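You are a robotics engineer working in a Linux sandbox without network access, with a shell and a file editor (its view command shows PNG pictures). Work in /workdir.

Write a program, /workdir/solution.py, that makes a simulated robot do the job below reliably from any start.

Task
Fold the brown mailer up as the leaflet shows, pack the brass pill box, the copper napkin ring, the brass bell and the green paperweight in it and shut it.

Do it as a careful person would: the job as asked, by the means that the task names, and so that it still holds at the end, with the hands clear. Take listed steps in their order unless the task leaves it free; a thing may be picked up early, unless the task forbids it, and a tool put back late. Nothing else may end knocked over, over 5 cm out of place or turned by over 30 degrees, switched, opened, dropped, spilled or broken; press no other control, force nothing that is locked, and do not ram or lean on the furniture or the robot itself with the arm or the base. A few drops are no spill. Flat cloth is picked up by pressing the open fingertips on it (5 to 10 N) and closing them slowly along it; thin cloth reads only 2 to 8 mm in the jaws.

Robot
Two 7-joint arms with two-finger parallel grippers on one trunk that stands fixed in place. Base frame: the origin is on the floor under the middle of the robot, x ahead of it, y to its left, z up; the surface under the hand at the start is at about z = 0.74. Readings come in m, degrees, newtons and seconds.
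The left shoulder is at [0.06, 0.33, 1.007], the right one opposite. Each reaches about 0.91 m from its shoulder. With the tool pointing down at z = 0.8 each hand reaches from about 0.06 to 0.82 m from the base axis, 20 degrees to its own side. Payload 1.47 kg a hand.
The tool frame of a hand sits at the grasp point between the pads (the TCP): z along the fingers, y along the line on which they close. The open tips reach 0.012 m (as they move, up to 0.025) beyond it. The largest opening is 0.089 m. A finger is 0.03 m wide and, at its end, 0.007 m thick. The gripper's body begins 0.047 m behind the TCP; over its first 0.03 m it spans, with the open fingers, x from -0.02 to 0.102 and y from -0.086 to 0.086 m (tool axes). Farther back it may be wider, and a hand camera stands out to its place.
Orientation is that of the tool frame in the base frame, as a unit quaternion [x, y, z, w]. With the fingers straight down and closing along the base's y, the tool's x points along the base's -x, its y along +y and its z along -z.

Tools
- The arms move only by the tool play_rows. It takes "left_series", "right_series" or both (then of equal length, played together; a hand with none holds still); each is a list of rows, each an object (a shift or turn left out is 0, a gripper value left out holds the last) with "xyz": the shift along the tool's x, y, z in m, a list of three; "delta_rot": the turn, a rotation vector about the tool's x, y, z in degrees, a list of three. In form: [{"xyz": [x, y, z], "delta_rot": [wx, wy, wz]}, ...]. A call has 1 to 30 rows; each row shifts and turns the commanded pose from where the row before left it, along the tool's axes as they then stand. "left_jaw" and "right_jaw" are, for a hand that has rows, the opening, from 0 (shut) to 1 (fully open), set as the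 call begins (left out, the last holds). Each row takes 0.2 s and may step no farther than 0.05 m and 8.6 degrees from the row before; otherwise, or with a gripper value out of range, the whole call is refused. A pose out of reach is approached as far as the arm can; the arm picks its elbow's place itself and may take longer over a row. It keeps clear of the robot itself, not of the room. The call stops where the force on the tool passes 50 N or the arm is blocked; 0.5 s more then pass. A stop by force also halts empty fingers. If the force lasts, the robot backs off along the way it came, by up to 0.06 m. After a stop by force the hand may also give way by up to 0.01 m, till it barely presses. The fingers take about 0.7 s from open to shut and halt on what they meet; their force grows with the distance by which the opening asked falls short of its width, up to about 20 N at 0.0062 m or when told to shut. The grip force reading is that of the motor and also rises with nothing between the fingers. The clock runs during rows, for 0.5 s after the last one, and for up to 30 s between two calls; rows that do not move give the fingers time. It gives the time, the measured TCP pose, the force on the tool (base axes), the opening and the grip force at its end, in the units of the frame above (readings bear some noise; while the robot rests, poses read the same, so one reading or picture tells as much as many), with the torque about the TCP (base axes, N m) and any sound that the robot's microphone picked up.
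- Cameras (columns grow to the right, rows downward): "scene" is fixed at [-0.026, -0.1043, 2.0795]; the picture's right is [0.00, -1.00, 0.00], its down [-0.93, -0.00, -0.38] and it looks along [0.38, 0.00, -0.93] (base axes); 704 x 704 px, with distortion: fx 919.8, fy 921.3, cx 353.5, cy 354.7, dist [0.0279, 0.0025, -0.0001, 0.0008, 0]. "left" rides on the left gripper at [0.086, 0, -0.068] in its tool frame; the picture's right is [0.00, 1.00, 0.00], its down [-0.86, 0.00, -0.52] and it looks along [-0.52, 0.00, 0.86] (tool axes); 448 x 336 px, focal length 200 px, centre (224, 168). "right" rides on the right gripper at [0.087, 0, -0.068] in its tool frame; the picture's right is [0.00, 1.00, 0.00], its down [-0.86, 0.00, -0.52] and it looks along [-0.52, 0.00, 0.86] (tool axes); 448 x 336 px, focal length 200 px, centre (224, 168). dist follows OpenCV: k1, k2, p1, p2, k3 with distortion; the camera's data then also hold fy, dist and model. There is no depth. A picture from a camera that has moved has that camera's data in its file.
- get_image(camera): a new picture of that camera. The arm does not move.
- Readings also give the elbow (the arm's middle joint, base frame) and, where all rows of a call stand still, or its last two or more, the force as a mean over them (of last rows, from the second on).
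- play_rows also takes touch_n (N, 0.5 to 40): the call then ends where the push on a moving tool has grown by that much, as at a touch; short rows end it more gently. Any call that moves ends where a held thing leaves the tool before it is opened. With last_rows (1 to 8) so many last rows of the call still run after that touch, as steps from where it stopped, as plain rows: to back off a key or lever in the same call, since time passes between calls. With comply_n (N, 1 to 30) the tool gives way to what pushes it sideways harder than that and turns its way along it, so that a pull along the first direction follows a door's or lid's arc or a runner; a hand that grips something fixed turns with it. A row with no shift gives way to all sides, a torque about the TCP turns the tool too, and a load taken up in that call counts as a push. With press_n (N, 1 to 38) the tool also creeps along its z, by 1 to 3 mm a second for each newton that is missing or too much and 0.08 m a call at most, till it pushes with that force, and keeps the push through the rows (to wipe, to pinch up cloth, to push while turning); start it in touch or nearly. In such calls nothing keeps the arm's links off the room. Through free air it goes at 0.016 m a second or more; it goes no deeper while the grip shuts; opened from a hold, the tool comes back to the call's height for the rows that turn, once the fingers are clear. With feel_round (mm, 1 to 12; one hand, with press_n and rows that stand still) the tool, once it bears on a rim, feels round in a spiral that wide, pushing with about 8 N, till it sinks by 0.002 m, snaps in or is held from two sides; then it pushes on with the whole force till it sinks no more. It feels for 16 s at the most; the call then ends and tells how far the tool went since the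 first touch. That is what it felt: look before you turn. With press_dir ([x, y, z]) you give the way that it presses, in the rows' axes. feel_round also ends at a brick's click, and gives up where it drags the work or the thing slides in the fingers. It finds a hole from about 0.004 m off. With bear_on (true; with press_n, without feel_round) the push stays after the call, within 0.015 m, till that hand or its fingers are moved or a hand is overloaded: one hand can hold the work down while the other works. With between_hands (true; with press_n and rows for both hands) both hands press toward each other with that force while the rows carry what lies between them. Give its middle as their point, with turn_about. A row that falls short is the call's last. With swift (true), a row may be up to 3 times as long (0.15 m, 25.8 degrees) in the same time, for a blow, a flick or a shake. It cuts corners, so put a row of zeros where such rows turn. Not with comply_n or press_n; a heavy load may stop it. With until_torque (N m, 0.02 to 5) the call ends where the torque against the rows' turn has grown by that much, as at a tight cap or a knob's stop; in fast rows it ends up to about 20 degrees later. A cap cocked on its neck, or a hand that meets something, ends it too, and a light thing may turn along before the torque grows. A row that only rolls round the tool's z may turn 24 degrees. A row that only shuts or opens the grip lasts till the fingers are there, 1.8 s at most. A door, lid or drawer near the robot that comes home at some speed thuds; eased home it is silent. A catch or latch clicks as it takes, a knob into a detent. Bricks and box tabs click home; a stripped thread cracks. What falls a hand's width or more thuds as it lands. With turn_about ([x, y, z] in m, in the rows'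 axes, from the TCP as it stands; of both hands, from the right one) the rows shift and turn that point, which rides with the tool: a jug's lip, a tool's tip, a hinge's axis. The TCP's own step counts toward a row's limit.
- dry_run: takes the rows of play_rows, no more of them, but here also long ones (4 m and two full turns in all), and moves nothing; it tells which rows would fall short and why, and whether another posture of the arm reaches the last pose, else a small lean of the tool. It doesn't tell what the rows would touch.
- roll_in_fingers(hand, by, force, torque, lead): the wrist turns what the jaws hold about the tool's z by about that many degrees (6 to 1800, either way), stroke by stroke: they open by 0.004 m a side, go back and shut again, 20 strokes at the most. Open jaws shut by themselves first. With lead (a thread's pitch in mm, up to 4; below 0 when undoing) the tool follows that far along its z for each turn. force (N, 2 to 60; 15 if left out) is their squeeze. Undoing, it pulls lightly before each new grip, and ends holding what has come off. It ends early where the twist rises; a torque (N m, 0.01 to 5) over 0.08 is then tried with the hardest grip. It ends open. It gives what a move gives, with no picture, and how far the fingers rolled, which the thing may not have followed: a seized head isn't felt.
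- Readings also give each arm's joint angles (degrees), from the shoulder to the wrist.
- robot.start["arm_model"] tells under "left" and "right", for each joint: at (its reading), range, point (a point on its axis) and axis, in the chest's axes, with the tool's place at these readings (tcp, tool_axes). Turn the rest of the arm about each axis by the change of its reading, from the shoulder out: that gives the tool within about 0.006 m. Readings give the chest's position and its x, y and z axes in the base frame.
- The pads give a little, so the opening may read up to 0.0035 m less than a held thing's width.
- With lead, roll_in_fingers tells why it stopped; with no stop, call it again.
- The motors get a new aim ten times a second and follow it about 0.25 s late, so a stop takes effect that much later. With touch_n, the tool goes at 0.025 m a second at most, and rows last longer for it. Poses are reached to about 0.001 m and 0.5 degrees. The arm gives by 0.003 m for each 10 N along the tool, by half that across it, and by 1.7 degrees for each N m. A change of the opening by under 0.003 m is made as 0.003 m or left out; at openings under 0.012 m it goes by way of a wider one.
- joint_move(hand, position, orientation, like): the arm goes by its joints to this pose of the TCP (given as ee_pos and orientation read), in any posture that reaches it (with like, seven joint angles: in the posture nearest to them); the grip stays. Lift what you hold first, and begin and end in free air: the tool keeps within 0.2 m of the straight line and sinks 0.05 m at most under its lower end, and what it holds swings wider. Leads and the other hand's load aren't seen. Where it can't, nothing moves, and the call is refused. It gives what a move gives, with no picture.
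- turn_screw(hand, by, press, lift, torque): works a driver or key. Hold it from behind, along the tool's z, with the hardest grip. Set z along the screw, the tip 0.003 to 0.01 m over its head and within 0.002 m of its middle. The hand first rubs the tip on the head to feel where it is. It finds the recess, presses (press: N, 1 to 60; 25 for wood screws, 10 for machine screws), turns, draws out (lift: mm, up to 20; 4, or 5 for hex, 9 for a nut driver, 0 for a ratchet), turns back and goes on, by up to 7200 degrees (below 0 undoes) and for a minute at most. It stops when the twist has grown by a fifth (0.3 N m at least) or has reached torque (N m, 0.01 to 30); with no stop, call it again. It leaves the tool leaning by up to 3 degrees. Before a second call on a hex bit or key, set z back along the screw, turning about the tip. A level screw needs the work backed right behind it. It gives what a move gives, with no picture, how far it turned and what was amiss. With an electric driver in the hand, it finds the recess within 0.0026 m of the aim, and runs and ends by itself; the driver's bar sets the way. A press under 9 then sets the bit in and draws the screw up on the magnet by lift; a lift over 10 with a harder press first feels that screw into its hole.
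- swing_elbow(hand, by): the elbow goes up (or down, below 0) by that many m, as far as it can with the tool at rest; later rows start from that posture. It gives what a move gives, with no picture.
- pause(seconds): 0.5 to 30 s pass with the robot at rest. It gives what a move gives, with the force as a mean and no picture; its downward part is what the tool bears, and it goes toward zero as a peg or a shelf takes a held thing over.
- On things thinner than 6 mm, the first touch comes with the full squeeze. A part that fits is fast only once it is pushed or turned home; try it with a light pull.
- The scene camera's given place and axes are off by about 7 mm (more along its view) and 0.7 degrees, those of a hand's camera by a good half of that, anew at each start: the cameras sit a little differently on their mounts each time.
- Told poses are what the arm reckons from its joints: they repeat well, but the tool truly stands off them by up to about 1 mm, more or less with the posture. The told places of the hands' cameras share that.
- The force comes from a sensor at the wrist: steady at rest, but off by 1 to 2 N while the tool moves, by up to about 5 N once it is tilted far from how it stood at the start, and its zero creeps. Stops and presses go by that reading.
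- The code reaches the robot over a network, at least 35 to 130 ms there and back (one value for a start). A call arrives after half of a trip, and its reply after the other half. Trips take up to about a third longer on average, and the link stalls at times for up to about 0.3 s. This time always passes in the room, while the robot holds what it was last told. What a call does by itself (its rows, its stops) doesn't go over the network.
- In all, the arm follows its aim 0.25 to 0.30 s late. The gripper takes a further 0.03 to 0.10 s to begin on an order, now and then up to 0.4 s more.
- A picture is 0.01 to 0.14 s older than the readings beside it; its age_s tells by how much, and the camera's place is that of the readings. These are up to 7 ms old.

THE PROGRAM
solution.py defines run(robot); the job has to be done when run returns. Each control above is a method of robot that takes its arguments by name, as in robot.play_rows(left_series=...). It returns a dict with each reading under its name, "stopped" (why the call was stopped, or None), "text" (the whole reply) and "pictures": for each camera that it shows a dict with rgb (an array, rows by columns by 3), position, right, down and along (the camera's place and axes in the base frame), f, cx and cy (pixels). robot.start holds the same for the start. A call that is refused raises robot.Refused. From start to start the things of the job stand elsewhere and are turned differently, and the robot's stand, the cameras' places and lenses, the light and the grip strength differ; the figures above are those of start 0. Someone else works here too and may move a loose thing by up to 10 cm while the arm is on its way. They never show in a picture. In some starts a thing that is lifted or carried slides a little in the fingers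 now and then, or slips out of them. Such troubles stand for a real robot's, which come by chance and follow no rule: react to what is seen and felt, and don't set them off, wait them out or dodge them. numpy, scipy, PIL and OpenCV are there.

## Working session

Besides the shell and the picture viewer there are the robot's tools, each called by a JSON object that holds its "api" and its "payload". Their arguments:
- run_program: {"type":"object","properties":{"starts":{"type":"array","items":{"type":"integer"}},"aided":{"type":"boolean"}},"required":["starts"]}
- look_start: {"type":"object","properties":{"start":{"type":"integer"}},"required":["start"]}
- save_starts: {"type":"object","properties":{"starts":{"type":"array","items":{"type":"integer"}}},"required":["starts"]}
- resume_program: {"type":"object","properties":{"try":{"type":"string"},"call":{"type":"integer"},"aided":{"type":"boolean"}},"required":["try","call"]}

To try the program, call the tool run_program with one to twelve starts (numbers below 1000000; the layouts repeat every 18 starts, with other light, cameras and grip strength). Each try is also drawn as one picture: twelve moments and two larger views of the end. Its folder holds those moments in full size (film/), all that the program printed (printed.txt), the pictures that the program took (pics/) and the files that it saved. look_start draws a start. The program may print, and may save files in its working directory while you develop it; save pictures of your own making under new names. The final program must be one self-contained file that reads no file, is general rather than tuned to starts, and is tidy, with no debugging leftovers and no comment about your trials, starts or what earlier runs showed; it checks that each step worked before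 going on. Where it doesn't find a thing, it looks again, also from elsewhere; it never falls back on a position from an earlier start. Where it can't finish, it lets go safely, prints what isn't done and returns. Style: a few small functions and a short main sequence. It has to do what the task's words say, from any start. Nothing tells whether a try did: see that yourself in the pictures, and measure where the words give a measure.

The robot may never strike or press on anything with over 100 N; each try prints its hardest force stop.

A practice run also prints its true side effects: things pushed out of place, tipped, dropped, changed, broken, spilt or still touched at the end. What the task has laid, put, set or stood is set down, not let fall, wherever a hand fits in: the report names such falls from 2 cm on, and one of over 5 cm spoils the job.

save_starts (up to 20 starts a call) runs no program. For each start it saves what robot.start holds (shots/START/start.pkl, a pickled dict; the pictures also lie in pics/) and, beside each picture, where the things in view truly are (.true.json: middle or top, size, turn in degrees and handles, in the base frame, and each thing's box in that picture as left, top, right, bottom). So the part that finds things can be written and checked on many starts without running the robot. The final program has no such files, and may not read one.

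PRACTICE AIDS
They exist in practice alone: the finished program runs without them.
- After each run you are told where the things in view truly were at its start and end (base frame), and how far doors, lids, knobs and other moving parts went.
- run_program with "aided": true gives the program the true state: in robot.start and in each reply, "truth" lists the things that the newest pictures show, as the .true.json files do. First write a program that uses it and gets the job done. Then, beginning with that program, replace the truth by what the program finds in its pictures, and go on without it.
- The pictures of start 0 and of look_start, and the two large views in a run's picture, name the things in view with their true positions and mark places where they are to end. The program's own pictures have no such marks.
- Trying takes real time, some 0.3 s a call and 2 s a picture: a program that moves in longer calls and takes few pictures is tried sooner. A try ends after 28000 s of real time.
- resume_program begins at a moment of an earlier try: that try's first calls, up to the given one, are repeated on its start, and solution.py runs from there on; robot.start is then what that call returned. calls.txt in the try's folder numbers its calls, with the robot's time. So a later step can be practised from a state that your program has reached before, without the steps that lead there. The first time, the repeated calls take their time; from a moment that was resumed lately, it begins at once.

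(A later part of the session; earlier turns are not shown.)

```bash
cd /workdir; wc -l src/*.py dev/*; cat src/a_motion.py
```

```text
   257 src/a_motion.py
   177 src/b_vision.py
   156 src/c_cell.py
   203 src/d_fold.py
   111 src/e_pack.py
    94 src/z_main.py
     4 dev/L
     2 dev/LL
    14 dev/NOTES.md
     2 dev/S
     3 dev/T
    10 dev/build.py
     8 dev/data.py
    86 dev/debug.py
    26 dev/e1.py
    20 dev/e10.py
    21 dev/e11.py
     4 dev/e12.py
     7 dev/e13.py
    13 dev/e14.py
     7 dev/e15.py
     9 dev/e16.py
     5 dev/e17.py
     5 dev/e18.py
     9 dev/e19.py
    20 dev/e2.py
    22 dev/e3.py
    25 dev/e4.py
    25 dev/e5.py
    26 dev/e6.py
    34 dev/e7.py
    28 dev/e8.py
    33 dev/e9.py
     4 dev/ed.py
    22 dev/geom0.py
    12 dev/k1.py
    33 dev/kin.py
    84 dev/lab2.py
   104 dev/lib0.py
     7 dev/mk.sh
    10 dev/mont.py
    22 dev/odd.py
    13 dev/pics.py
    18 dev/rect.py
     9 dev/s1.py
   256 dev/steps.py
    13 dev/top.py
    36 dev/v1.py
    21 dev/v2.py
     9 dev/v3.py
    20 dev/v4.py
    24 dev/v5.py
     7 dev/v6.py
  2190 total
"""Fold the mailer, pack the four wares in it and shut it.

Lengths are in mm, angles in degrees and forces in N.  The mailer's frame has its origin on the
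table under the middle of its floor, u to the right, v toward the lid and w up.  A hand's places
are given in that frame, mirrored for the left hand, so that +u is always the hand's own side.
"""
import re
from collections import namedtuple
from contextlib import suppress
from functools import partial

import cv2
import numpy as np
from scipy import ndimage
from scipy.optimize import least_squares
from scipy.spatial.transform import Rotation

OUT, BACK, UP = np.eye(3)
IN, FRONT = -OUT, -BACK
WIDEST = 88.8
WARES = 4
Pose = namedtuple("Pose", "p R")


class Trouble(Exception):
    """A step did not go as it should."""


def sin(angle):
    return np.sin(np.radians(angle))


def cos(angle):
    return np.cos(np.radians(angle))


def heading(vector):
    return np.degrees(np.arctan2(vector[1], vector[0]))


def wrap(angle):
    return (angle + 180) % 360 - 180


def norm(vector):
    return np.linalg.norm(vector, axis=-1)


def turn(rotvec):
    return cv2.Rodrigues(np.radians(np.asarray(rotvec, float)))[0]


def turn_between(a, b):
    return Rotation.from_matrix(a.T @ b).as_rotvec(degrees=True)


def lean(out=0, back=0):
    """Direction from the fingertips to the wrist of a hand that leans outward and backward."""
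    return np.array([sin(out) / cos(out), sin(back) / cos(back), 1])


def tool_axes(axis, camera):
    z = -axis / norm(axis)
    y = np.cross(z, camera) / norm(np.cross(z, camera))
    return np.column_stack([np.cross(y, z), y, z])


def tip_length(opening):
    """How far the fingertips reach beyond the TCP; they swing on links of 55 mm."""
    return np.sqrt(55 ** 2 - (opening / 2 - 9) ** 2) - 30


def raised(pose, height):
    return Pose(pose.p + height * UP, pose.R)


# ---------------------------------------------------------------------------------------- motion

class Hand:
    """One arm, with the pose that it was last sent to."""

    def __init__(self, cell, name):
        self.cell, self.name = cell, name
        self.side = 1 if name == "right" else -1
        self.mirror = np.array([self.side, 1, 1])
        self.shoulder = np.array([60, -330 * self.side, 0])
        self.mount = np.zeros(7)
        self.aim, self.asked, self.loaded = self.measured(), WIDEST, False

    def measured(self):
        reply = self.cell.reply
        return Pose(np.array(reply[self.name + "_ee_pos"]) * 1000,
                    Rotation.from_quat(reply[self.name + "_orientation"]).as_matrix())

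    def force(self):
        return np.array(self.cell.reply[self.name + "_ft_force"])

    def opening(self):
        return self.cell.reply[self.name + "_opening"] * 1000

    def at(self, u, v, w, axis=UP, camera=OUT, opening=0, pad=None, corner=0):
        """The pose that puts the fingertips, or the tip of the pad on the side `pad`, at (u, v, w)."""
        origin, axes = self.cell.mailer.frame()
        axes = axes * self.mirror
        R = tool_axes(axes @ axis, axes @ camera)
        across = 0 if pad is None else np.sign(R[:, 1] @ axes @ pad) * opening / 2
        return Pose(origin + axes @ (u, v, w) - R @ (corner, across, tip_length(opening)), R)

    def over(self, place, roll, tilt=0, opening=0):
        """The pose with the fingertips at a place in the base frame, leaning toward the camera.

        At roll 0 the camera is on the side away from the shoulder; at 90 it is on the outer side.
        """
        camera = turn((heading(place - self.shoulder) - self.side * roll) * UP)[:, 0]
        R = tool_axes(cos(tilt) * UP + sin(tilt) * camera, camera)
        return Pose(place - tip_length(opening) * R[:, 2], R)

    def tilt_and_roll(self, pose):
        pivot = np.cross(pose.R[:, 2], UP)
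        tilt = pivot / max(norm(pivot), 1e-9) * np.degrees(np.arccos(np.clip(-pose.R[2, 2], -1, 1)))
        camera = turn(-tilt) @ pose.R[:, 0]
        return np.r_[tilt, self.side * wrap(heading(pose.p - self.shoulder) - heading(camera))]

    def swing(self, goal):
        """A way to the goal on which the wrist does not roll past the end of its range."""
        a, b = (np.r_[pose.p, self.tilt_and_roll(pose)] for pose in (self.aim, goal))
        count = int(max(norm((b - a)[:3]) / 35, (norm((b - a)[3:]) + norm((b - a)[:2]) / 10) / 7)) + 2
        return [Pose(x[:3], turn(x[3:6]) @ self.over(x[:3], x[6]).R) for x in np.linspace(a, b, count)[1:]]

    def posture(self, pose):
        """Joint angles that reach the pose with the elbow up and the wrist bent the usual way."""
        model = {key: np.array(value) for key, value in self.cell.reply["arm_model"][self.name].items()}
        goal = pose.p / 1000 - self.cell.reply["chest position"]

        def miss(angles):
            p, R = model["tcp"], model["tool_axes"].T
            for point, axis, change in reversed(list(zip(model["point"], model["axis"], angles - model["at"]))):
                joint = turn(axis * change)
                p, R = point + joint @ (p - point), joint @ R
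            return np.r_[3 * (p - goal), (R - pose.R).ravel(), (angles[2] + 12) / 3000]

        low, high = model["range"].T + [[6], [-6]]
        low[5] = 10
        tries = [least_squares(miss, [30, 10, -12, 120, 0, 60, roll], bounds=(low, high)) for roll in (-120, 0, 120)]
        return min(tries, key=lambda result: result.cost).x

    def jump(self, pose):
        """Go to a pose in free air by the joints; where they find no way, come near by rows first."""
        go = partial(self.cell.call, "joint_move", hand=self.name, position=list(pose.p / 1000),
                     orientation=list(Rotation.from_matrix(pose.R).as_quat()), like=list(self.posture(pose)))
        try:
            stopped = go()["stopped"]
        except Trouble:
            with suppress(Trouble):
                self.move(*self.swing(raised(pose, 80)))
            stopped = go()["stopped"]
        self.aim = self.measured() if stopped else pose
        if stopped:
            raise Trouble(stopped)

    def move(self, *poses, **options):
        return self.cell.move({self: poses}, **options)

    def shift(self, offset, **options):
        return self.move(Pose(self.aim.p + offset, self.aim.R), **options)

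    def jaw(self, opening):
        self.move(*[self.aim] * 3, jaw=opening)

    def pinch(self, what):
        """Shut the fingers on one thickness of card."""
        self.jaw(0)
        if not 1.5 < self.opening() < 7:
            raise Trouble(f"the {what} is not between the fingers")

    def look(self):
        return View(self, self.cell.call("get_image", camera=self.name)["pictures"][self.name])

    def bear(self, *forces):
        """Push down with each of these forces in turn, easing off what pushes sideways."""
        for force in forces:
            self.shift(np.clip((self.force() - force * UP) * 0.34, -6, 6))


def rows_through(starts, paths, step):
    """Cut the hands' paths, which have equally many poses, into rows that run side by side."""
    rows = []
    for goals in zip(*paths):
        turns = [turn_between(a.R, b.R) for a, b in zip(starts, goals)]
        far = max(norm(b.p - a.p) for a, b in zip(starts, goals))
        count = int(max(far / step, norm(turns).max() / 8.2) - 1e-6) + 1
        rows += [[Pose(a.p + (b.p - a.p) * t, a.R @ turn(by * t)) for a, b, by in zip(starts, goals, turns)]
                 for t in np.arange(1, count + 1) / count]
        starts = goals
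    return rows


class Arms:
    """The robot and its newest readings."""

    def __init__(self, robot):
        self.robot, self.reply, self.heard = robot, dict(robot.start), ""
        self.hands = self.left, self.right = Hand(self, "left"), Hand(self, "right")

    def call(self, control, **arguments):
        try:
            reply = getattr(self.robot, control)(**arguments)
        except self.robot.Refused as refusal:
            raise Trouble(str(refusal)) from None
        self.reply.update(reply)
        self.heard += str(reply.get("heard") or "")
        return reply

    def other(self, hand):
        return self.right if hand is self.left else self.left

    def both(self, path, **options):
        return self.move({hand: path(hand) for hand in self.hands}, **options)

    def move(self, paths, step=40, jaw=None, touch=None):
        """Move the hands through their poses; True if a touch that was asked for ended the move."""
        hands = list(paths)
        rows = rows_through([hand.aim for hand in hands], paths.values(), step)
        extra = {} if touch is None else {"touch_n": touch}
        for hand in hands if jaw is not None else ():
            hand.asked, extra[hand.name + "_jaw"] = jaw, min(jaw / WIDEST, 1)
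        while rows:
            reply = self.play(hands, rows[:30], extra)
            stopped = reply["stopped"] or ""
            for hand in hands:
                if hand.loaded and ("left the tool" in stopped or hand.opening() < hand.asked + 2):
                    hand.loaded = False
                    raise Trouble("a ware slipped out of the fingers")
            if "as was asked" in stopped:
                return True
            if "left the tool" in stopped:
                rest = rows[min(int(re.search(r"\d+|$", stopped)[0] or 30), len(rows)) - 1:]
                rows = rows_through([hand.aim for hand in hands], zip(*rest), 45)
            elif stopped:
                raise Trouble(stopped)
            elif any(norm(hand.aim.p - goal.p) > 6 for hand, goal in zip(hands, rows[:30][-1])):
                raise Trouble("a pose is out of reach")
            else:
                rows = rows_through([hand.aim for hand in hands], zip(*rows[30:]), 45)
        return False

    def play(self, hands, rows, extra):
        series = {}
        for hand, poses in zip(hands, zip(*rows)):
            series[hand.name + "_series"] = [
                {"xyz": list(a.R.T @ (b.p - a.p) / 1000), "delta_rot": list(turn_between(a.R, b.R))}
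                for a, b in zip((hand.aim, *poses), poses)]
        reply = self.call("play_rows", **series, **extra)
        for hand, goal in zip(hands, rows[-1]):
            short = "out of reach" in reply["text"] and norm(hand.measured().p - goal.p) > 3
            hand.aim = hand.measured() if reply["stopped"] or short else goal
        return reply
```

```bash
cd /workdir; cat src/b_vision.py
```

```text
# ---------------------------------------------------------------------------------------- vision

def both_halves(*points):
    return [*points, *[(-u, v) for u, v in points[::-1]]]


def blank_panels():
    """For each panel: its parent, the way it points from its crease, the crease's place, its outline."""
    panels = {"floor": (None, BACK, 0, both_halves((93.2, -59), (93.2, 59))),
              "front": ("floor", FRONT, 59, both_halves((90, -59), (90, -116.5))),
              "back": ("floor", BACK, 59, both_halves((90, 59), (90, 117))),
              "lid": ("back", BACK, 117, both_halves((81.5, 117), (81.5, 231.6))),
              "tuck": ("lid", BACK, 231.6, both_halves((77, 231.6), (77, 266), (71, 277), (59, 282.7)))}
    flaps = {"front ear": ("front", 90, [(90, -61), (144.7, -62), (144.7, -99.5), (119.5, -113), (90, -114.5)]),
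             "back ear": ("back", 90, [(90, 61), (144.7, 62), (144.7, 99.5), (119.5, 113), (90, 114.5)]),
             "wing": ("lid", 81.5, [(81.5, 118), (98, 124.5), (113, 139), (130.6, 167), (130.6, 208), (81.5, 225)]),
             "wall": ("floor", 93.2, [(93.2, -60.5), (151.2, -60.5), (151.2, 60.5), (93.2, 60.5)]),
             "top": ("{} wall", 151.2, [(151.2, -56), (158.2, -56), (158.2, 56), (151.2, 56)]),
             "inner": ("{} top", 158.2, [(158.2, -56), (214.7, -53.3), (214.7, 53.3), (158.2, 56)])}
    for side, sign in (("left", -1), ("right", 1)):
        for name, (parent, crease, outline) in flaps.items():
            panels[f"{side} {name}"] = (parent.format(side), sign * OUT, crease, np.multiply(outline, (sign, 1)))
    return panels


PANELS = blank_panels()
CARD = 3
SLABS = [np.c_[np.tile(np.resize(panel[3], (8, 2)), (2, 1)), np.repeat((0, CARD), 8)] for panel in PANELS.values()]


class Mailer:
    """Where the mailer stands and how far each of its creases is folded."""

    def __init__(self, x, y, z, yaw, *folds):
        self.origin, self.yaw = np.array([x, y, z], float), yaw
        self.folds = dict(zip(PANELS, folds or np.zeros(len(PANELS))))

    def numbers(self):
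        return np.r_[self.origin, self.yaw, list(self.folds.values())]

    def folded(self, folds):
        return Mailer(*self.origin, self.yaw, *{**self.folds, **folds}.values())

    def frame(self):
        return self.origin, turn(self.yaw * UP)

    def slabs(self):
        """The corners of all panels in the base frame."""
        poses = {None: Pose(*self.frame())}
        for name, (parent, way, crease, _) in PANELS.items():
            (p, R), hinge = poses[parent], crease * way + CARD / 2 * UP
            folded = R @ turn(self.folds[name] * np.array([way[1], -way[0], 0]))
            poses[name] = Pose(p + (R - folded) @ hinge, folded)
        return np.array([poses[name].p + slab @ poses[name].R.T for name, slab in zip(PANELS, SLABS)])


class View:
    """A hand camera's picture, sorted into warm card and cool table, and the border between them."""

    def __init__(self, hand, picture):
        self.hand, self.place = hand, np.array(picture["position"]) * 1000
        self.axes = np.column_stack([picture[axis] for axis in ("right", "down", "along")])
        self.focus, self.centre = picture["f"], (picture["cx"] - 0.5, picture["cy"] - 0.5)
        red, green, blue = cv2.split(cv2.GaussianBlur(np.float32(picture["rgb"]), (0, 0), 0.7))
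        self.tints = np.array([red, green, blue]) / (red + green + blue + 1)
        warmth = (red - blue) / (red + blue + 20)
        self.card = ndimage.binary_opening(warmth > 0.07, np.ones((4, 4)))
        usual = np.median(np.r_[(blue - red)[warmth < -0.1], 40])
        self.table = ndimage.binary_opening((warmth < -0.05) & (blue - red > 0.27 * usual), np.ones((3, 3)))
        self.border = self.find_border(red - blue)

    def find_border(self, shade):
        level = shade - (ndimage.maximum_filter(shade, 5) + ndimage.minimum_filter(shade, 5)) / 2
        slope = np.dstack(np.gradient(shade))
        on = ndimage.maximum_filter(self.card, 5) & ndimage.maximum_filter(self.table, 5)
        on &= abs(level) < norm(slope) / 2
        return (np.argwhere(on) - slope[on] * (level[on] / norm(slope[on]) ** 2)[:, None])[:, ::-1]

    def project(self, points):
        shift, tilt, zoom = np.split(self.hand.mount, (3, 6))
        seen = ((points - self.place) @ self.axes - shift) @ turn(tilt)
        return seen[..., :2] / np.maximum(seen[..., 2:], 10) * (1 + zoom) * self.focus + self.centre

    def read(self, layer, points):
        """The values of a layer of the picture at these points; 0 for those out of view."""
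        column, row = np.moveaxis(np.rint(self.project(points)).astype(int) + 1, -1, 0)
        return np.pad(layer, 1)[row.clip(0, layer.shape[0] + 1), column.clip(0, layer.shape[1] + 1)]

    def outside(self, slabs, pixels):
        """How far each pixel lies outside the outline of the slabs."""
        corners = self.project(slabs)
        edges = np.diff(corners[:, :9], axis=1)
        axes = np.hstack([edges[:, :2], edges[..., ::-1] * (1, -1)])
        axes /= norm(axes)[..., None]
        spans, along = axes @ corners.swapaxes(1, 2), axes @ pixels.T
        low, high = spans.min(2, keepdims=True), spans.max(2, keepdims=True)
        return np.maximum(along - high, low - along).max(1).min(0)


def search(mailer, views, shift, spin):
    """The place, within this shift and spin, at which the mailer covers most card and least table."""
    slabs = mailer.slabs() - mailer.origin
    points = np.unique((0.8 * slabs[:, :8] + 0.2 * slabs.mean(1, keepdims=True)).reshape(-1, 3), axis=0)
    shifts = np.mgrid[-shift:shift + 1:10, -shift:shift + 1:10, :1].reshape(3, -1).T + mailer.origin
    spins = np.arange(-spin, spin + 1, 6)
    scores = [sum(view.read(1 * view.card - view.table, shifts[:, None] + points @ turn(by * UP).T).sum(1)
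                  for view in views) for by in spins]
    best_spin, best_shift = np.unravel_index(np.argmax(scores), np.shape(scores))
    return Mailer(*shifts[best_shift], mailer.yaw + spins[best_spin], *mailer.folds.values())


def fit(mailer, views, hands=()):
    """Match the mailer's outline to the borders seen; the mounts of these hands' cameras are found too."""
    guess = np.r_[mailer.numbers(), np.zeros(7 * len(hands))]
    scale = np.r_[30, 30, 0, 10, [8 * (fold != 0) for fold in mailer.folds.values()], [3, 3, 3, 0.3, 0.3, 0.3, 0.006] * len(hands)]
    steps = np.diag(scale)[scale > 0]

    def unpack(x):
        numbers, *mounts = np.split(guess + x @ steps, 4 + len(PANELS) + 7 * np.arange(len(hands)))
        for hand, mount in zip(hands, mounts):
            hand.mount = mount
        return Mailer(*numbers)

    def gaps(x):
        slabs = unpack(x).slabs()
        return np.concatenate([view.outside(slabs, view.border[::3]) for view in views])

    x, free = np.zeros(len(steps)), np.eye(len(steps))
    for reach in (10, 10, 8, 6, 5, 4, 3, 2, 2, 1, 1, 1):
        gap = gaps(x)
        slopes = np.array([gaps(x + nudge) - gap for nudge in free / 100]) * 100
        weighted = slopes / (1 + (gap / reach) ** 2) ** 2 / reach
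        x -= np.linalg.solve(weighted @ slopes.T + free, weighted @ gap + x)
    return unpack(x)


def support(mailer, views, reach=1.2):
    """How many pixels of border lie on the mailer's outline."""
    return sum(np.sum(abs(view.outside(mailer.slabs(), view.border)) < reach) for view in views)


GRID = np.moveaxis(np.mgrid[150:1000:2, -650:650:2, :1], 0, -1)[:, :, 0]


def opened(mask, width):
    """The mask on the grid without the parts that are narrower than the width."""
    disc = cv2.getStructuringElement(cv2.MORPH_ELLIPSE, (width // 2 | 1,) * 2)
    return cv2.morphologyEx(np.uint8(mask), cv2.MORPH_OPEN, disc)


def bare(view, mailer, height=0):
    """The places of the grid at which nothing but the table or the mailer is seen."""
    layer = np.uint8(view.table)
    for corners in view.project(mailer.slabs()):
        cv2.fillConvexPoly(layer, cv2.convexHull(np.int32(corners.round())), 1)
    return opened(1 - view.read(layer, GRID + (mailer.origin[2] + height) * UP), 6) == 0


def wares_in(view, mailer):
    """Where round things of a ware's size stand on the table."""
    gaps = ndimage.label(bare(view, mailer, 11))[0]
    solid = (gaps == 0) | (np.bincount(gaps.ravel())[gaps] < 300)
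    _, blobs, sizes, _ = cv2.connectedComponentsWithStats(opened(solid, 26))
    return [GRID[blobs == blob].mean(0) + mailer.origin[2] * UP
            for blob, size in enumerate(sizes) if size[4] > 220 and max(size[2:4]) < 40]


FLOOR = np.mgrid[-70:71:2, -52:53:2, 12:13].reshape(3, -1).T


def covered(views, mailer):
    """The places on the box's floor at which something else than plain card is seen."""
    origin, axes = mailer.frame()
    tints = np.array([[view.read(tint, origin + FLOOR @ axes.T) for tint in view.tints] for view in views])
    return np.linalg.norm(tints - np.median(tints, axis=2, keepdims=True), axis=1).max(0) > 0.06
```

```bash
cd /workdir; cat src/c_cell.py src/z_main.py
```

```text
class Cell(Arms):
    """The robot with what it knows of the table, the mailer and the wares."""

    def __init__(self, robot):
        super().__init__(robot)
        self.mailer = Mailer(500, 0, 740, -90)
        self.wares, self.packed, self.taken = [], 0, np.zeros(len(FLOOR), bool)
        self.views = self.clearance = self.bench = None

    def look_from(self, x, y, z, roll):
        """A view from each hand, at mirrored places."""
        self.both(lambda hand: [hand.aim], jaw=WIDEST)
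        for hand in self.hands:
            hand.jump(hand.over(np.array([x, -y * hand.side, self.mailer.origin[2] + z]), roll))
        return [hand.look() for hand in self.hands]

    def look_around(self):
        stations = (420, 210, 270, -135), (460, 260, 280, -70), (480, 200, 270, 15), (450, 230, 260, 105)
        return [view for station in stations for view in self.look_from(*station)]

    def locate(self, *guesses):
        """Stand back and find the mailer anew, from the guess that fits best; look all round if none fits."""
        views = self.views = self.look_from(self.mailer.origin[0] - 60, 190, 210, 110)
        for shift, spin in (40, 18), (160, 90):
            fits = [fit(search(guess, views[-2:], shift, spin), views) for guess in guesses]
            best = max(fits, key=lambda mailer: support(mailer, views))
            if support(best, views) > max(150, 0.6 * support(best, views, 12)):
                self.mailer = best.folded({name: 0 for name, fold in best.folds.items() if abs(fold) < 6})
                return
            views = self.look_around()
        raise Trouble("the mailer is not to be made out")

    def list_wares(self, views):
        """Note where the wares that are still to be packed stand, going by the nearest view of each."""
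        sightings = [(norm(ware - view.place), ware) for view in views for ware in wares_in(view, self.mailer)]
        wares = []
        for _, ware in sorted(sightings, key=lambda sighting: sighting[0]):
            if all(norm(ware - known) > 35 for known in wares):
                wares.append(ware)
        wares.sort(key=lambda ware: -sum(norm(ware - seen) < 35 for _, seen in sightings))
        self.wares = wares[:WARES - self.packed]


# ----------------------------------------------------------------------------------- making room

def survey(cell):
    """Find the blank, the wares, the free table and a place on it to work at."""
    views = cell.look_around()
    cell.mailer = fit(search(cell.mailer, views[-2:], 200, 180), views, cell.hands)
    table = opened(~np.any([bare(view, cell.mailer) for view in views], axis=0), 80) == 0
    cell.clearance = 2 * ndimage.distance_transform_edt(table)
    blank = np.zeros((321, 321), np.float32)
    for *_, outline in PANELS.values():
        cv2.fillConvexPoly(blank, np.int32(np.clip(outline, (-300, -80), 300) / 2 + 160), 1)
    cost = cv2.filter2D(np.float32(cell.clearance < 16), -1, blank) + norm(GRID - (450, 0, 0))
    cell.bench = GRID.reshape(-1, 3)[cost.argmin()] + cell.mailer.origin[2] * UP
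    cell.list_wares(views)
    if len(cell.wares) < WARES:
        raise Trouble("not all of the wares are in sight")


def sight(hand, place):
    """Look straight down at a place and return where the nearest ware stands."""
    outward = (place - hand.shoulder) * (1, 1, 0)
    above = hand.over(place + 150 * UP - outward * max(0, 1 - 735 / norm(outward)), -135 if norm(outward) < 620 else -40)
    hand.move(*hand.swing(Pose(above.p - 70 * above.R[:, 0], above.R)), jaw=WIDEST)
    near = [ware for ware in wares_in(hand.look(), hand.cell.mailer) if norm(ware - place) < 130]
    if not near:
        raise Trouble("a ware is not where it was")
    return min(near, key=lambda ware: norm(ware - place))


def pick(hand, place):
    """Lift the ware that stands at about this place; returns the height at which it is gripped.

    Drums are taken by their sides, the bell by its knob, and what has fallen over as it lies.
    """
    grips = [(8, 35.5, 39, 48), (26, 0, 7, 15)]
    hand.jump(hand.over(np.array([450, -300 * hand.side, place[2] + 220]), -90))
    for _ in range(5):
        expected, place = place, sight(hand, place)
        if norm(place - expected) > 15:
            continue
        tilt = np.interp(norm((place - hand.shoulder)[:2]), (700, 790), (13, 35))
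        grip = hand.over(place + 15 * (sin(tilt) - sin(13)) * UP, -135, tilt, 42)
        hand.move(*hand.swing(raised(grip, 100)), raised(grip, 48), jaw=76)
        still_there = any(norm(ware - place) < 12 for ware in wares_in(hand.look(), hand.cell.mailer))
        if still_there and not hand.move(raised(grip, 8), touch=6):
            for height, squeeze, least, most in grips:
                hand.move(raised(grip, height))
                hand.jaw(squeeze)
                if least < hand.opening() < most:
                    hand.loaded = True
                    hand.shift(40 * UP)
                    return height
                hand.jaw(60)
            grips = [*grips[:2], (7, 0, 7, 50)]
        hand.move(raised(grip, 70), jaw=76, step=15)
    raise Trouble("a ware could not be picked up")


def put(hand, pose):
    """Set the held ware down and let go of it."""
    hand.move(raised(pose, 25))
    hand.move(raised(pose, -3), touch=3)
    hand.loaded = False
    hand.jaw(max(hand.opening() + 7, 30))
    hand.move(raised(pose, 50))


def clear_space(cell):
    """Set aside the wares that stand where the blank or the hands will pass."""
    def distance(places):
        return np.minimum(norm(places - cell.bench), norm(places - cell.mailer.origin))

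    places = GRID.reshape(-1, 3) + cell.bench[2] * UP
    places = places[(cell.clearance.ravel() > 60) & (distance(places) > 340) & (abs(places[:, 1]) > 350)]
    in_the_way = [ware for ware in cell.wares if distance(ware) < 318 or abs(ware[1]) < 280]
    for ware in in_the_way:
        hand = cell.left if ware[1] > 0 else cell.right
        free = np.all([norm(places - other) > 100 for other in cell.wares if other is not ware], axis=0)
        spots = places[free & (abs(norm((places - hand.shoulder)[:, :2]) - 460) < 150)]
        if not len(spots):
            raise Trouble("there is no room to set a ware aside")
        spot = spots[norm(spots - ware).argmin()]
        down = hand.over(spot + pick(hand, ware) * UP, -135, 13, 42)
        hand.move(*hand.swing(raised(down, 40)))
        put(hand, down)
        hand.move(raised(down, 150))
        ware[:] = spot
    if in_the_way:
        cell.locate(cell.mailer)


def square_up(cell):
    """Slide the blank to the working place with a fingertip of each hand, its lid away from the robot."""
    for _ in range(12):
        origin, axes = cell.mailer.frame()
        middle = origin + 15 * axes[:, 1]
        shift, spin = cell.bench + (15, 0, 0) - middle, wrap(-90 - cell.mailer.yaw)
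        if norm(shift) < 20 and abs(spin) < 7:
            return
        spin = np.clip(1.3 * spin, -50, 50) * (norm(shift) < 50)
        shift[0] -= abs(spin) / 4

        def tip(hand, part, height):
            outward = turn((part - 0.5) * spin * UP) @ (0, -hand.side, 0)
            return Pose(middle + part * shift + 106 * outward + (height + tip_length(0)) * UP, tool_axes(UP, outward))

        cell.both(lambda hand: [tip(hand, 0, height) for height in (60, 20, 8, 4, 0.5)], jaw=0)
        cell.both(lambda hand: [tip(hand, part, 0.5) for part in np.linspace(0.1, 1, 10)], step=12)
        cell.both(lambda hand: [tip(hand, 1, height) for height in (6, 100)])
        cell.locate(Mailer(*(origin + shift), cell.mailer.yaw + 0.7 * spin).folded(cell.mailer.folds))
    raise Trouble("the blank does not slide to the working place")


# --------------------------------------------------------------------------------- main sequence

def on_side(side, **folds):
    return {f"{side} {name.replace('_', ' ')}": angle for name, angle in folds.items()}


def plan(cell):
    """The steps, each with the angles at which the creases rest once it has worked."""
    left, right = cell.hands
    locked = dict(wall=90, top=90, inner=90, front_ear=90, back_ear=90)
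    return [("find the things", survey, cell, {}),
            ("make room", clear_space, cell, {}),
            ("square the blank up", square_up, cell, {}),
            ("bend a wing up", pry_wing, cell, on_side("left", wing=28)),
            ("raise the front and back walls", raise_walls, cell, {"back": 45, "lid": 9, "left wing": 21, "front": 65}),
            ("fold the left ears in", fold_ears, left, on_side("left", front_ear=81, back_ear=81)),
            ("fold the right ears in", fold_ears, right, on_side("right", front_ear=81, back_ear=81)),
            ("raise the right wall", raise_side, right, on_side("right", wall=41)),
            ("lock the right wall", lock_side, right, {"front": 88, "back": 88, "lid": 0, **on_side("right", **locked)}),
            ("flatten the wing", flatten_wing, left, on_side("left", wing=0)),
            ("raise the left wall", raise_side, left, on_side("left", wall=41)),
            ("lock the left wall", lock_side, left, on_side("left", **locked)),
            *[(f"pack ware {number} of 4", pack_one, cell, {}) for number in (1, 2, 3, 4)],
            ("fold the left wing in", fold_wing, left, on_side("left", wing=92)),
            ("fold the right wing in", fold_wing, right, on_side("right", wing=92)),
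            ("crease the tuck flap", crease_tuck, left, {"tuck": 47}),
            ("shut the lid", shut_lid, left, {"lid": 90, "tuck": 90})]


def let_go(cell):
    """Set down what is carried, open the fingers and draw both hands back."""
    for hand in cell.hands:
        hand.aim = hand.measured()
        with suppress(Trouble):
            if hand.loaded:
                hand.shift(-150 * UP, touch=3)
        hand.loaded = False
        with suppress(Trouble):
            hand.shift(-2 * hand.aim.R[:, 2])
            hand.jaw(hand.opening() + 14)
            hand.shift(-70 * hand.aim.R[:, 2], step=20)
            hand.shift(max(0, cell.mailer.origin[2] + 200 - hand.aim.p[2]) * UP, step=20)


def outcomes(mailer, folds):
    """How a step may have left its creases: all folded, none, all in part, or all but the first or last."""
    yield mailer.folded(folds)
    if folds:
        yield mailer
        yield mailer.folded({name: mailer.folds[name] or 0.55 * angle for name, angle in folds.items()})
    if len(folds) > 1:
        yield mailer.folded(dict(list(folds.items())[1:]))
        yield mailer.folded(dict(list(folds.items())[:-1]))


def attempt(cell, step, subject, folds):
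    """Do a step and see that it worked; try again if it did not."""
    before = cell.mailer.folds
    due = {name: angle - before[name] for name, angle in folds.items() if abs(angle - before[name]) > 15}
    for again in range(4):
        trouble = None
        try:
            if again:
                cell.list_wares(cell.look_around())
            if folds:
                clear_space(cell)
                bring_back(cell)
            step(subject)
        except Trouble as error:
            trouble = error
            let_go(cell)
        cell.locate(*outcomes(cell.mailer, folds))
        short = [name for name in due if (folds[name] - cell.mailer.folds[name]) / due[name] > 0.35]
        if not (short if folds else trouble):
            cell.mailer = cell.mailer.folded({**before, **folds})
            return
        trouble = trouble or Trouble("not folded far enough: " + ", ".join(short))
        print(f"{step.__name__}: {trouble}")
    raise trouble


def run(robot):
    cell = Cell(robot)
    steps = plan(cell)
    for index, (_, step, subject, folds) in enumerate(steps):
        try:
            attempt(cell, step, subject, folds)
        except Trouble as trouble:
            let_go(cell)
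            print(f"Stopped ({trouble}). Not done:", "; ".join(name for name, *_ in steps[index:]))
            return
    print("The mailer is folded, packed and shut.")
```

```bash
cd /workdir; cat src/d_fold.py
```

```text
# --------------------------------------------------------------------------------------- folding

def pin(hand, u, v, force, axis=lean(20)):
    """Hold the card down on the table with the shut fingertips."""
    hand.move(*[hand.at(u, v, w, axis) for w in (90, 40, 22)], jaw=0)
    hand.move(hand.at(u, v, 0, axis), touch=8)
    hand.bear(*[force] * 5)


def unpin(hand):
    hand.move(raised(hand.measured(), 3), raised(hand.measured(), 90))


def on_wing(hand, lid, depth=31):
    """The grip on the bent wing, with the lid and the back wall raised together by an angle."""
    along, wing = np.array([0, cos(lid), sin(lid)]), max(0, 48 - 0.5 * lid)
    way = cos(wing) * OUT + sin(wing) * np.cross(OUT, along)
    return hand.at(*((82, 59, 1.5) + 129 * along + depth * way), way + along / 5, -along, CARD)


def on_front(hand, fold, depth=30, tilt=0, camera=OUT):
    """The grip on the front wall at a fold angle, with the floor tilted up about its back crease."""
    v = 59 - 118 * cos(tilt) - depth * cos(fold + tilt)
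    w = 1.5 + 118 * sin(tilt) + depth * sin(fold + tilt)
    return hand.at(35, v, w, (0.35 * (camera is OUT), -cos(fold + tilt), sin(fold + tilt)), camera, CARD)


def grab_front(hand):
    hand.jump(on_front(hand, 87, 130))
    hand.move(on_front(hand, 87, 80), on_front(hand, 87), jaw=64, step=15)
    hand.pinch("front wall")


def drop_front(hand):
    hand.move(on_front(hand, 87))
    hand.jaw(64)
    hand.move(on_front(hand, 87, 130))


def bring_back(cell):
    """Move the mailer to the working place if it is not there."""
    if cell.mailer.folds["front"] < 30:
        square_up(cell)
    elif norm(cell.mailer.origin - cell.bench) > 35 or abs(wrap(cell.mailer.yaw + 90)) > 8:
        hand = cell.left if cell.mailer.origin[1] > 0 else cell.right
        grab_front(hand)
        cell.mailer = Mailer(*cell.bench, -90).folded(cell.mailer.folds)
        hand.move(on_front(hand, 87), step=10)
        drop_front(hand)
        cell.locate(cell.mailer)


def pry_wing(cell):
    """Bend the left wing up by its edge, to have something to lift the lid by."""
    def edge(reach, angle=0, height=0):
        return cell.left.at(82 + reach * cos(angle), 188, reach * sin(angle) + height, lean(4), BACK, 70, OUT)

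    cell.left.jump(edge(56, height=100))
    pin(cell.right, 40, 186, 28)
    cell.left.move(edge(56, height=25), edge(56, height=8), edge(55, height=-1.5), edge(48.5, height=-1.5), jaw=70)
    cell.left.move(edge(42.5, height=-1.5), step=4)
    cell.left.move(*[edge(np.interp(angle, (0, 16, 34, 60), (42.5, 41.5, 42.5, 46.5)), angle) for angle in range(6, 67, 4)])
    cell.left.move(edge(57, 66), edge(68, height=70), step=20)
    unpin(cell.right)


def raise_walls(cell):
    """Crease the back wall by swinging the lid over, then the front wall, which that tips off the table."""
    left, right = cell.hands
    on_wall = partial(on_front, right, camera=IN)
    rest = cell.mailer.folds["back"] + cell.mailer.folds["lid"] / 2
    left.jump(on_wing(left, rest, 130))
    left.move(on_wing(left, rest, 70), on_wing(left, rest, 36), jaw=54)
    left.move(on_wing(left, rest), jaw=0)
    left.pinch("wing")
    right.jump(right.at(80, -45, 120, lean(55, -20)))
    pin(right, 79, -48, 28, lean(55, -20))
    left.move(*[on_wing(left, lid) for lid in range(8, 137, 8) if lid > rest])
    cell.peek()
    left.move(*[on_wing(left, lid) for lid in range(128, 63, -8)])
    unpin(right)
    right.jump(on_wall(0, 130, 54))
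    left.move(*[on_wing(left, lid) for lid in range(58, 0, -8)])
    cell.peek()
    right.move(on_wall(0, 30, 54), jaw=WIDEST, step=15)
    right.pinch("front wall")
    left.jaw(24)
    left.move(on_wing(left, 0, 130))
    right.move(*[on_wall(88 - 1.6 * tilt, 30, tilt) for tilt in range(50, -1, -5)])
    right.move(*[on_wall(fold) for fold in (*range(96, 137, 8), *range(128, 79, -8))])
    cell.bench = np.array([max(cell.bench[0], 500), 0, cell.bench[2]])
    cell.mailer = Mailer(*cell.bench, -90).folded(cell.mailer.folds)
    right.move(on_wall(80), step=15)
    right.jaw(40)
    right.move(on_wall(80, 130))


def fold_ears(hand):
    """Sweep the two ears of the hand's side in over the floor."""
    finger = partial(hand.at, axis=lean(42), camera=FRONT)
    hand.jump(finger(190, -105, 110))
    pin(hand.cell.other(hand), 20, 0, 20, lean(15))
    sweep = (128, 105, 10), (125, 55, 14), (112, 30, 26), (95, 25, 30), (70, 27, 30), (58, 30, 30), (55, 40, 26)
    for end in (-1, 1):
        hand.move(finger(165, 105 * end, 40), jaw=0)
        hand.move(*[finger(u, v * end, w) for u, v, w in sweep], step=15)
        hand.move(finger(100, 10 * end, 35), finger(165, 0, 40), step=20)
    hand.move(finger(190, -40, 120))
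    unpin(hand.cell.other(hand))


def raise_side(hand):
    """Tip the mailer back to get a finger under the side flap, then crease the side wall."""
    holder = hand.cell.other(hand)

    def pad(u, w, out=33):
        return hand.at(u, 0, w, lean(out), FRONT, 44, OUT)

    def arc(*stations):
        return [pad(93 + reach * cos(angle), reach * sin(angle), out) for angle, reach, out in stations]

    hand.jump(pad(250, 100))
    grab_front(holder)
    holder.move(*[raised(on_front(holder, 87), height) for height in (10, 20, 28)])
    hand.move(pad(245, 40), pad(235, 7), pad(203, 7), jaw=44, step=20)
    hand.cell.move({holder: [raised(on_front(holder, 87), -3.5)], hand: [pad(200, 10)]}, step=8)
    hand.move(*arc((15, 102, 33), (30, 95, 33), (50, 88, 30), (70, 80, 20), (90, 78, 8)), step=12)
    hand.move(*arc((70, 85, 20), (50, 95, 30), (35, 110, 35), (30, 135, 35)), pad(225, 110))
    drop_front(holder)


def clamp_ears(hand):
    """Draw the front and back walls upright by stroking their ears together from above."""
    hand.move(*[hand.at(97, 13, w, lean(5, -2), OUT, 88) for w in (110, 80)], jaw=88)
    for opening, w in (88, 63), (76, 59), (64, 55), (52, 51), (42, 48), (32, 44), (24, 40), (24, 35):
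        part = (88 - opening) / 64
        u, v = 97 - 25 * part ** 2, np.interp(opening, (52, 64, 88), (2, 3, 13))
        hand.move(hand.at(u, v, w, lean(5, -2 - 7 * part), OUT, opening), jaw=opening, step=6)


def press_tabs(hand):
    """Squeeze the double wall so that its tabs meet their slots, and lean on it with the palm until they click."""
    cell, astride = hand.cell, hand.at(90, 25, 25, lean(0, -30), FRONT, 10)
    for _ in range(3):
        hand.move(*[astride] * 4, jaw=7.3)
        hand.shift(-9 * UP, step=3)
        for force in 15, 25, 33, 38, 42, 45, 47:
            hand.bear(force)
            if "click" in cell.heard:
                hand.move(*[raised(hand.measured(), 2)] * 4, jaw=24)
                hand.move(raised(astride, -11), step=4)
                hand.bear(20, 25, 25)
                return
    raise Trouble("the tabs do not click")


def lock_side(hand):
    """Stand the side wall up, roll its inner wall over the ears and press the tabs home."""
    holder = hand.cell.other(hand)
    upright = hand.cell.mailer.folds["front"] > 78

    def inner_pad(u, w, out=20):
        return hand.at(u, 0, w, lean(out), FRONT, 40, IN)

    hand.jump(inner_pad(225, 110, 25))
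    hand.cell.heard = ""
    if upright:
        grab_front(holder)
        holder.shift(-3.5 * UP)
    else:
        clamp_ears(holder)
    if hand.cell.mailer.folds[hand.name + " inner"] > 20:
        stations = [(93 + reach * cos(angle) - 37 * sin(angle), reach * sin(angle) + 37 * cos(angle), 90 - angle)
                    for angle, reach in ((38, 120), (38, 45), (55, 43), (72, 42), (90, 40))]
    else:
        stations = [(215, 40, 25), *[(99 + 100 * cos(angle), 100 * sin(angle)) for angle in range(30, 91, 10)],
                    (85, 96, 15), (70, 85, 10), (62, 68, 5), (60, 55, 0), (58, 40, 0)]
    hand.move(*[inner_pad(*station) for station in stations], jaw=40, step=10)
    if not upright:
        holder.shift(13 * UP)
    hand.cell.peek()
    for v, w, opening, back in (10, 28, 36, -15), (25, 25, 28, -30), (25, 25, 18, -30):
        hand.move(hand.at(96, v, w, lean(0, back), FRONT, opening, OUT), jaw=opening, step=6)
    press_tabs(hand)
    hand.move(*[hand.at(*place, lean(0, -15), FRONT) for place in ((90, 10, 50), (90, 0, 85), (130, -50, 105))])
    hand.move(hand.at(170, -50, 130))
    if upright:
        drop_front(holder)
    else:
        holder.jaw(40)
        holder.move(holder.at(90, -5, 90), holder.at(150, -40, 120))


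def flatten_wing(hand):
    """Push the bent wing back, out of the side wall's way."""
    holder, finger = hand.cell.other(hand), partial(hand.at, axis=lean(20))
    hand.jump(finger(170, -10, 150))
    grab_front(holder)
    hand.move(finger(150, -10, 125), finger(116, 0, 125), jaw=0, step=10)
    hand.move(finger(116, 90, 125), finger(116, 20, 125), finger(200, 0, 135), step=15)
    drop_front(holder)
```

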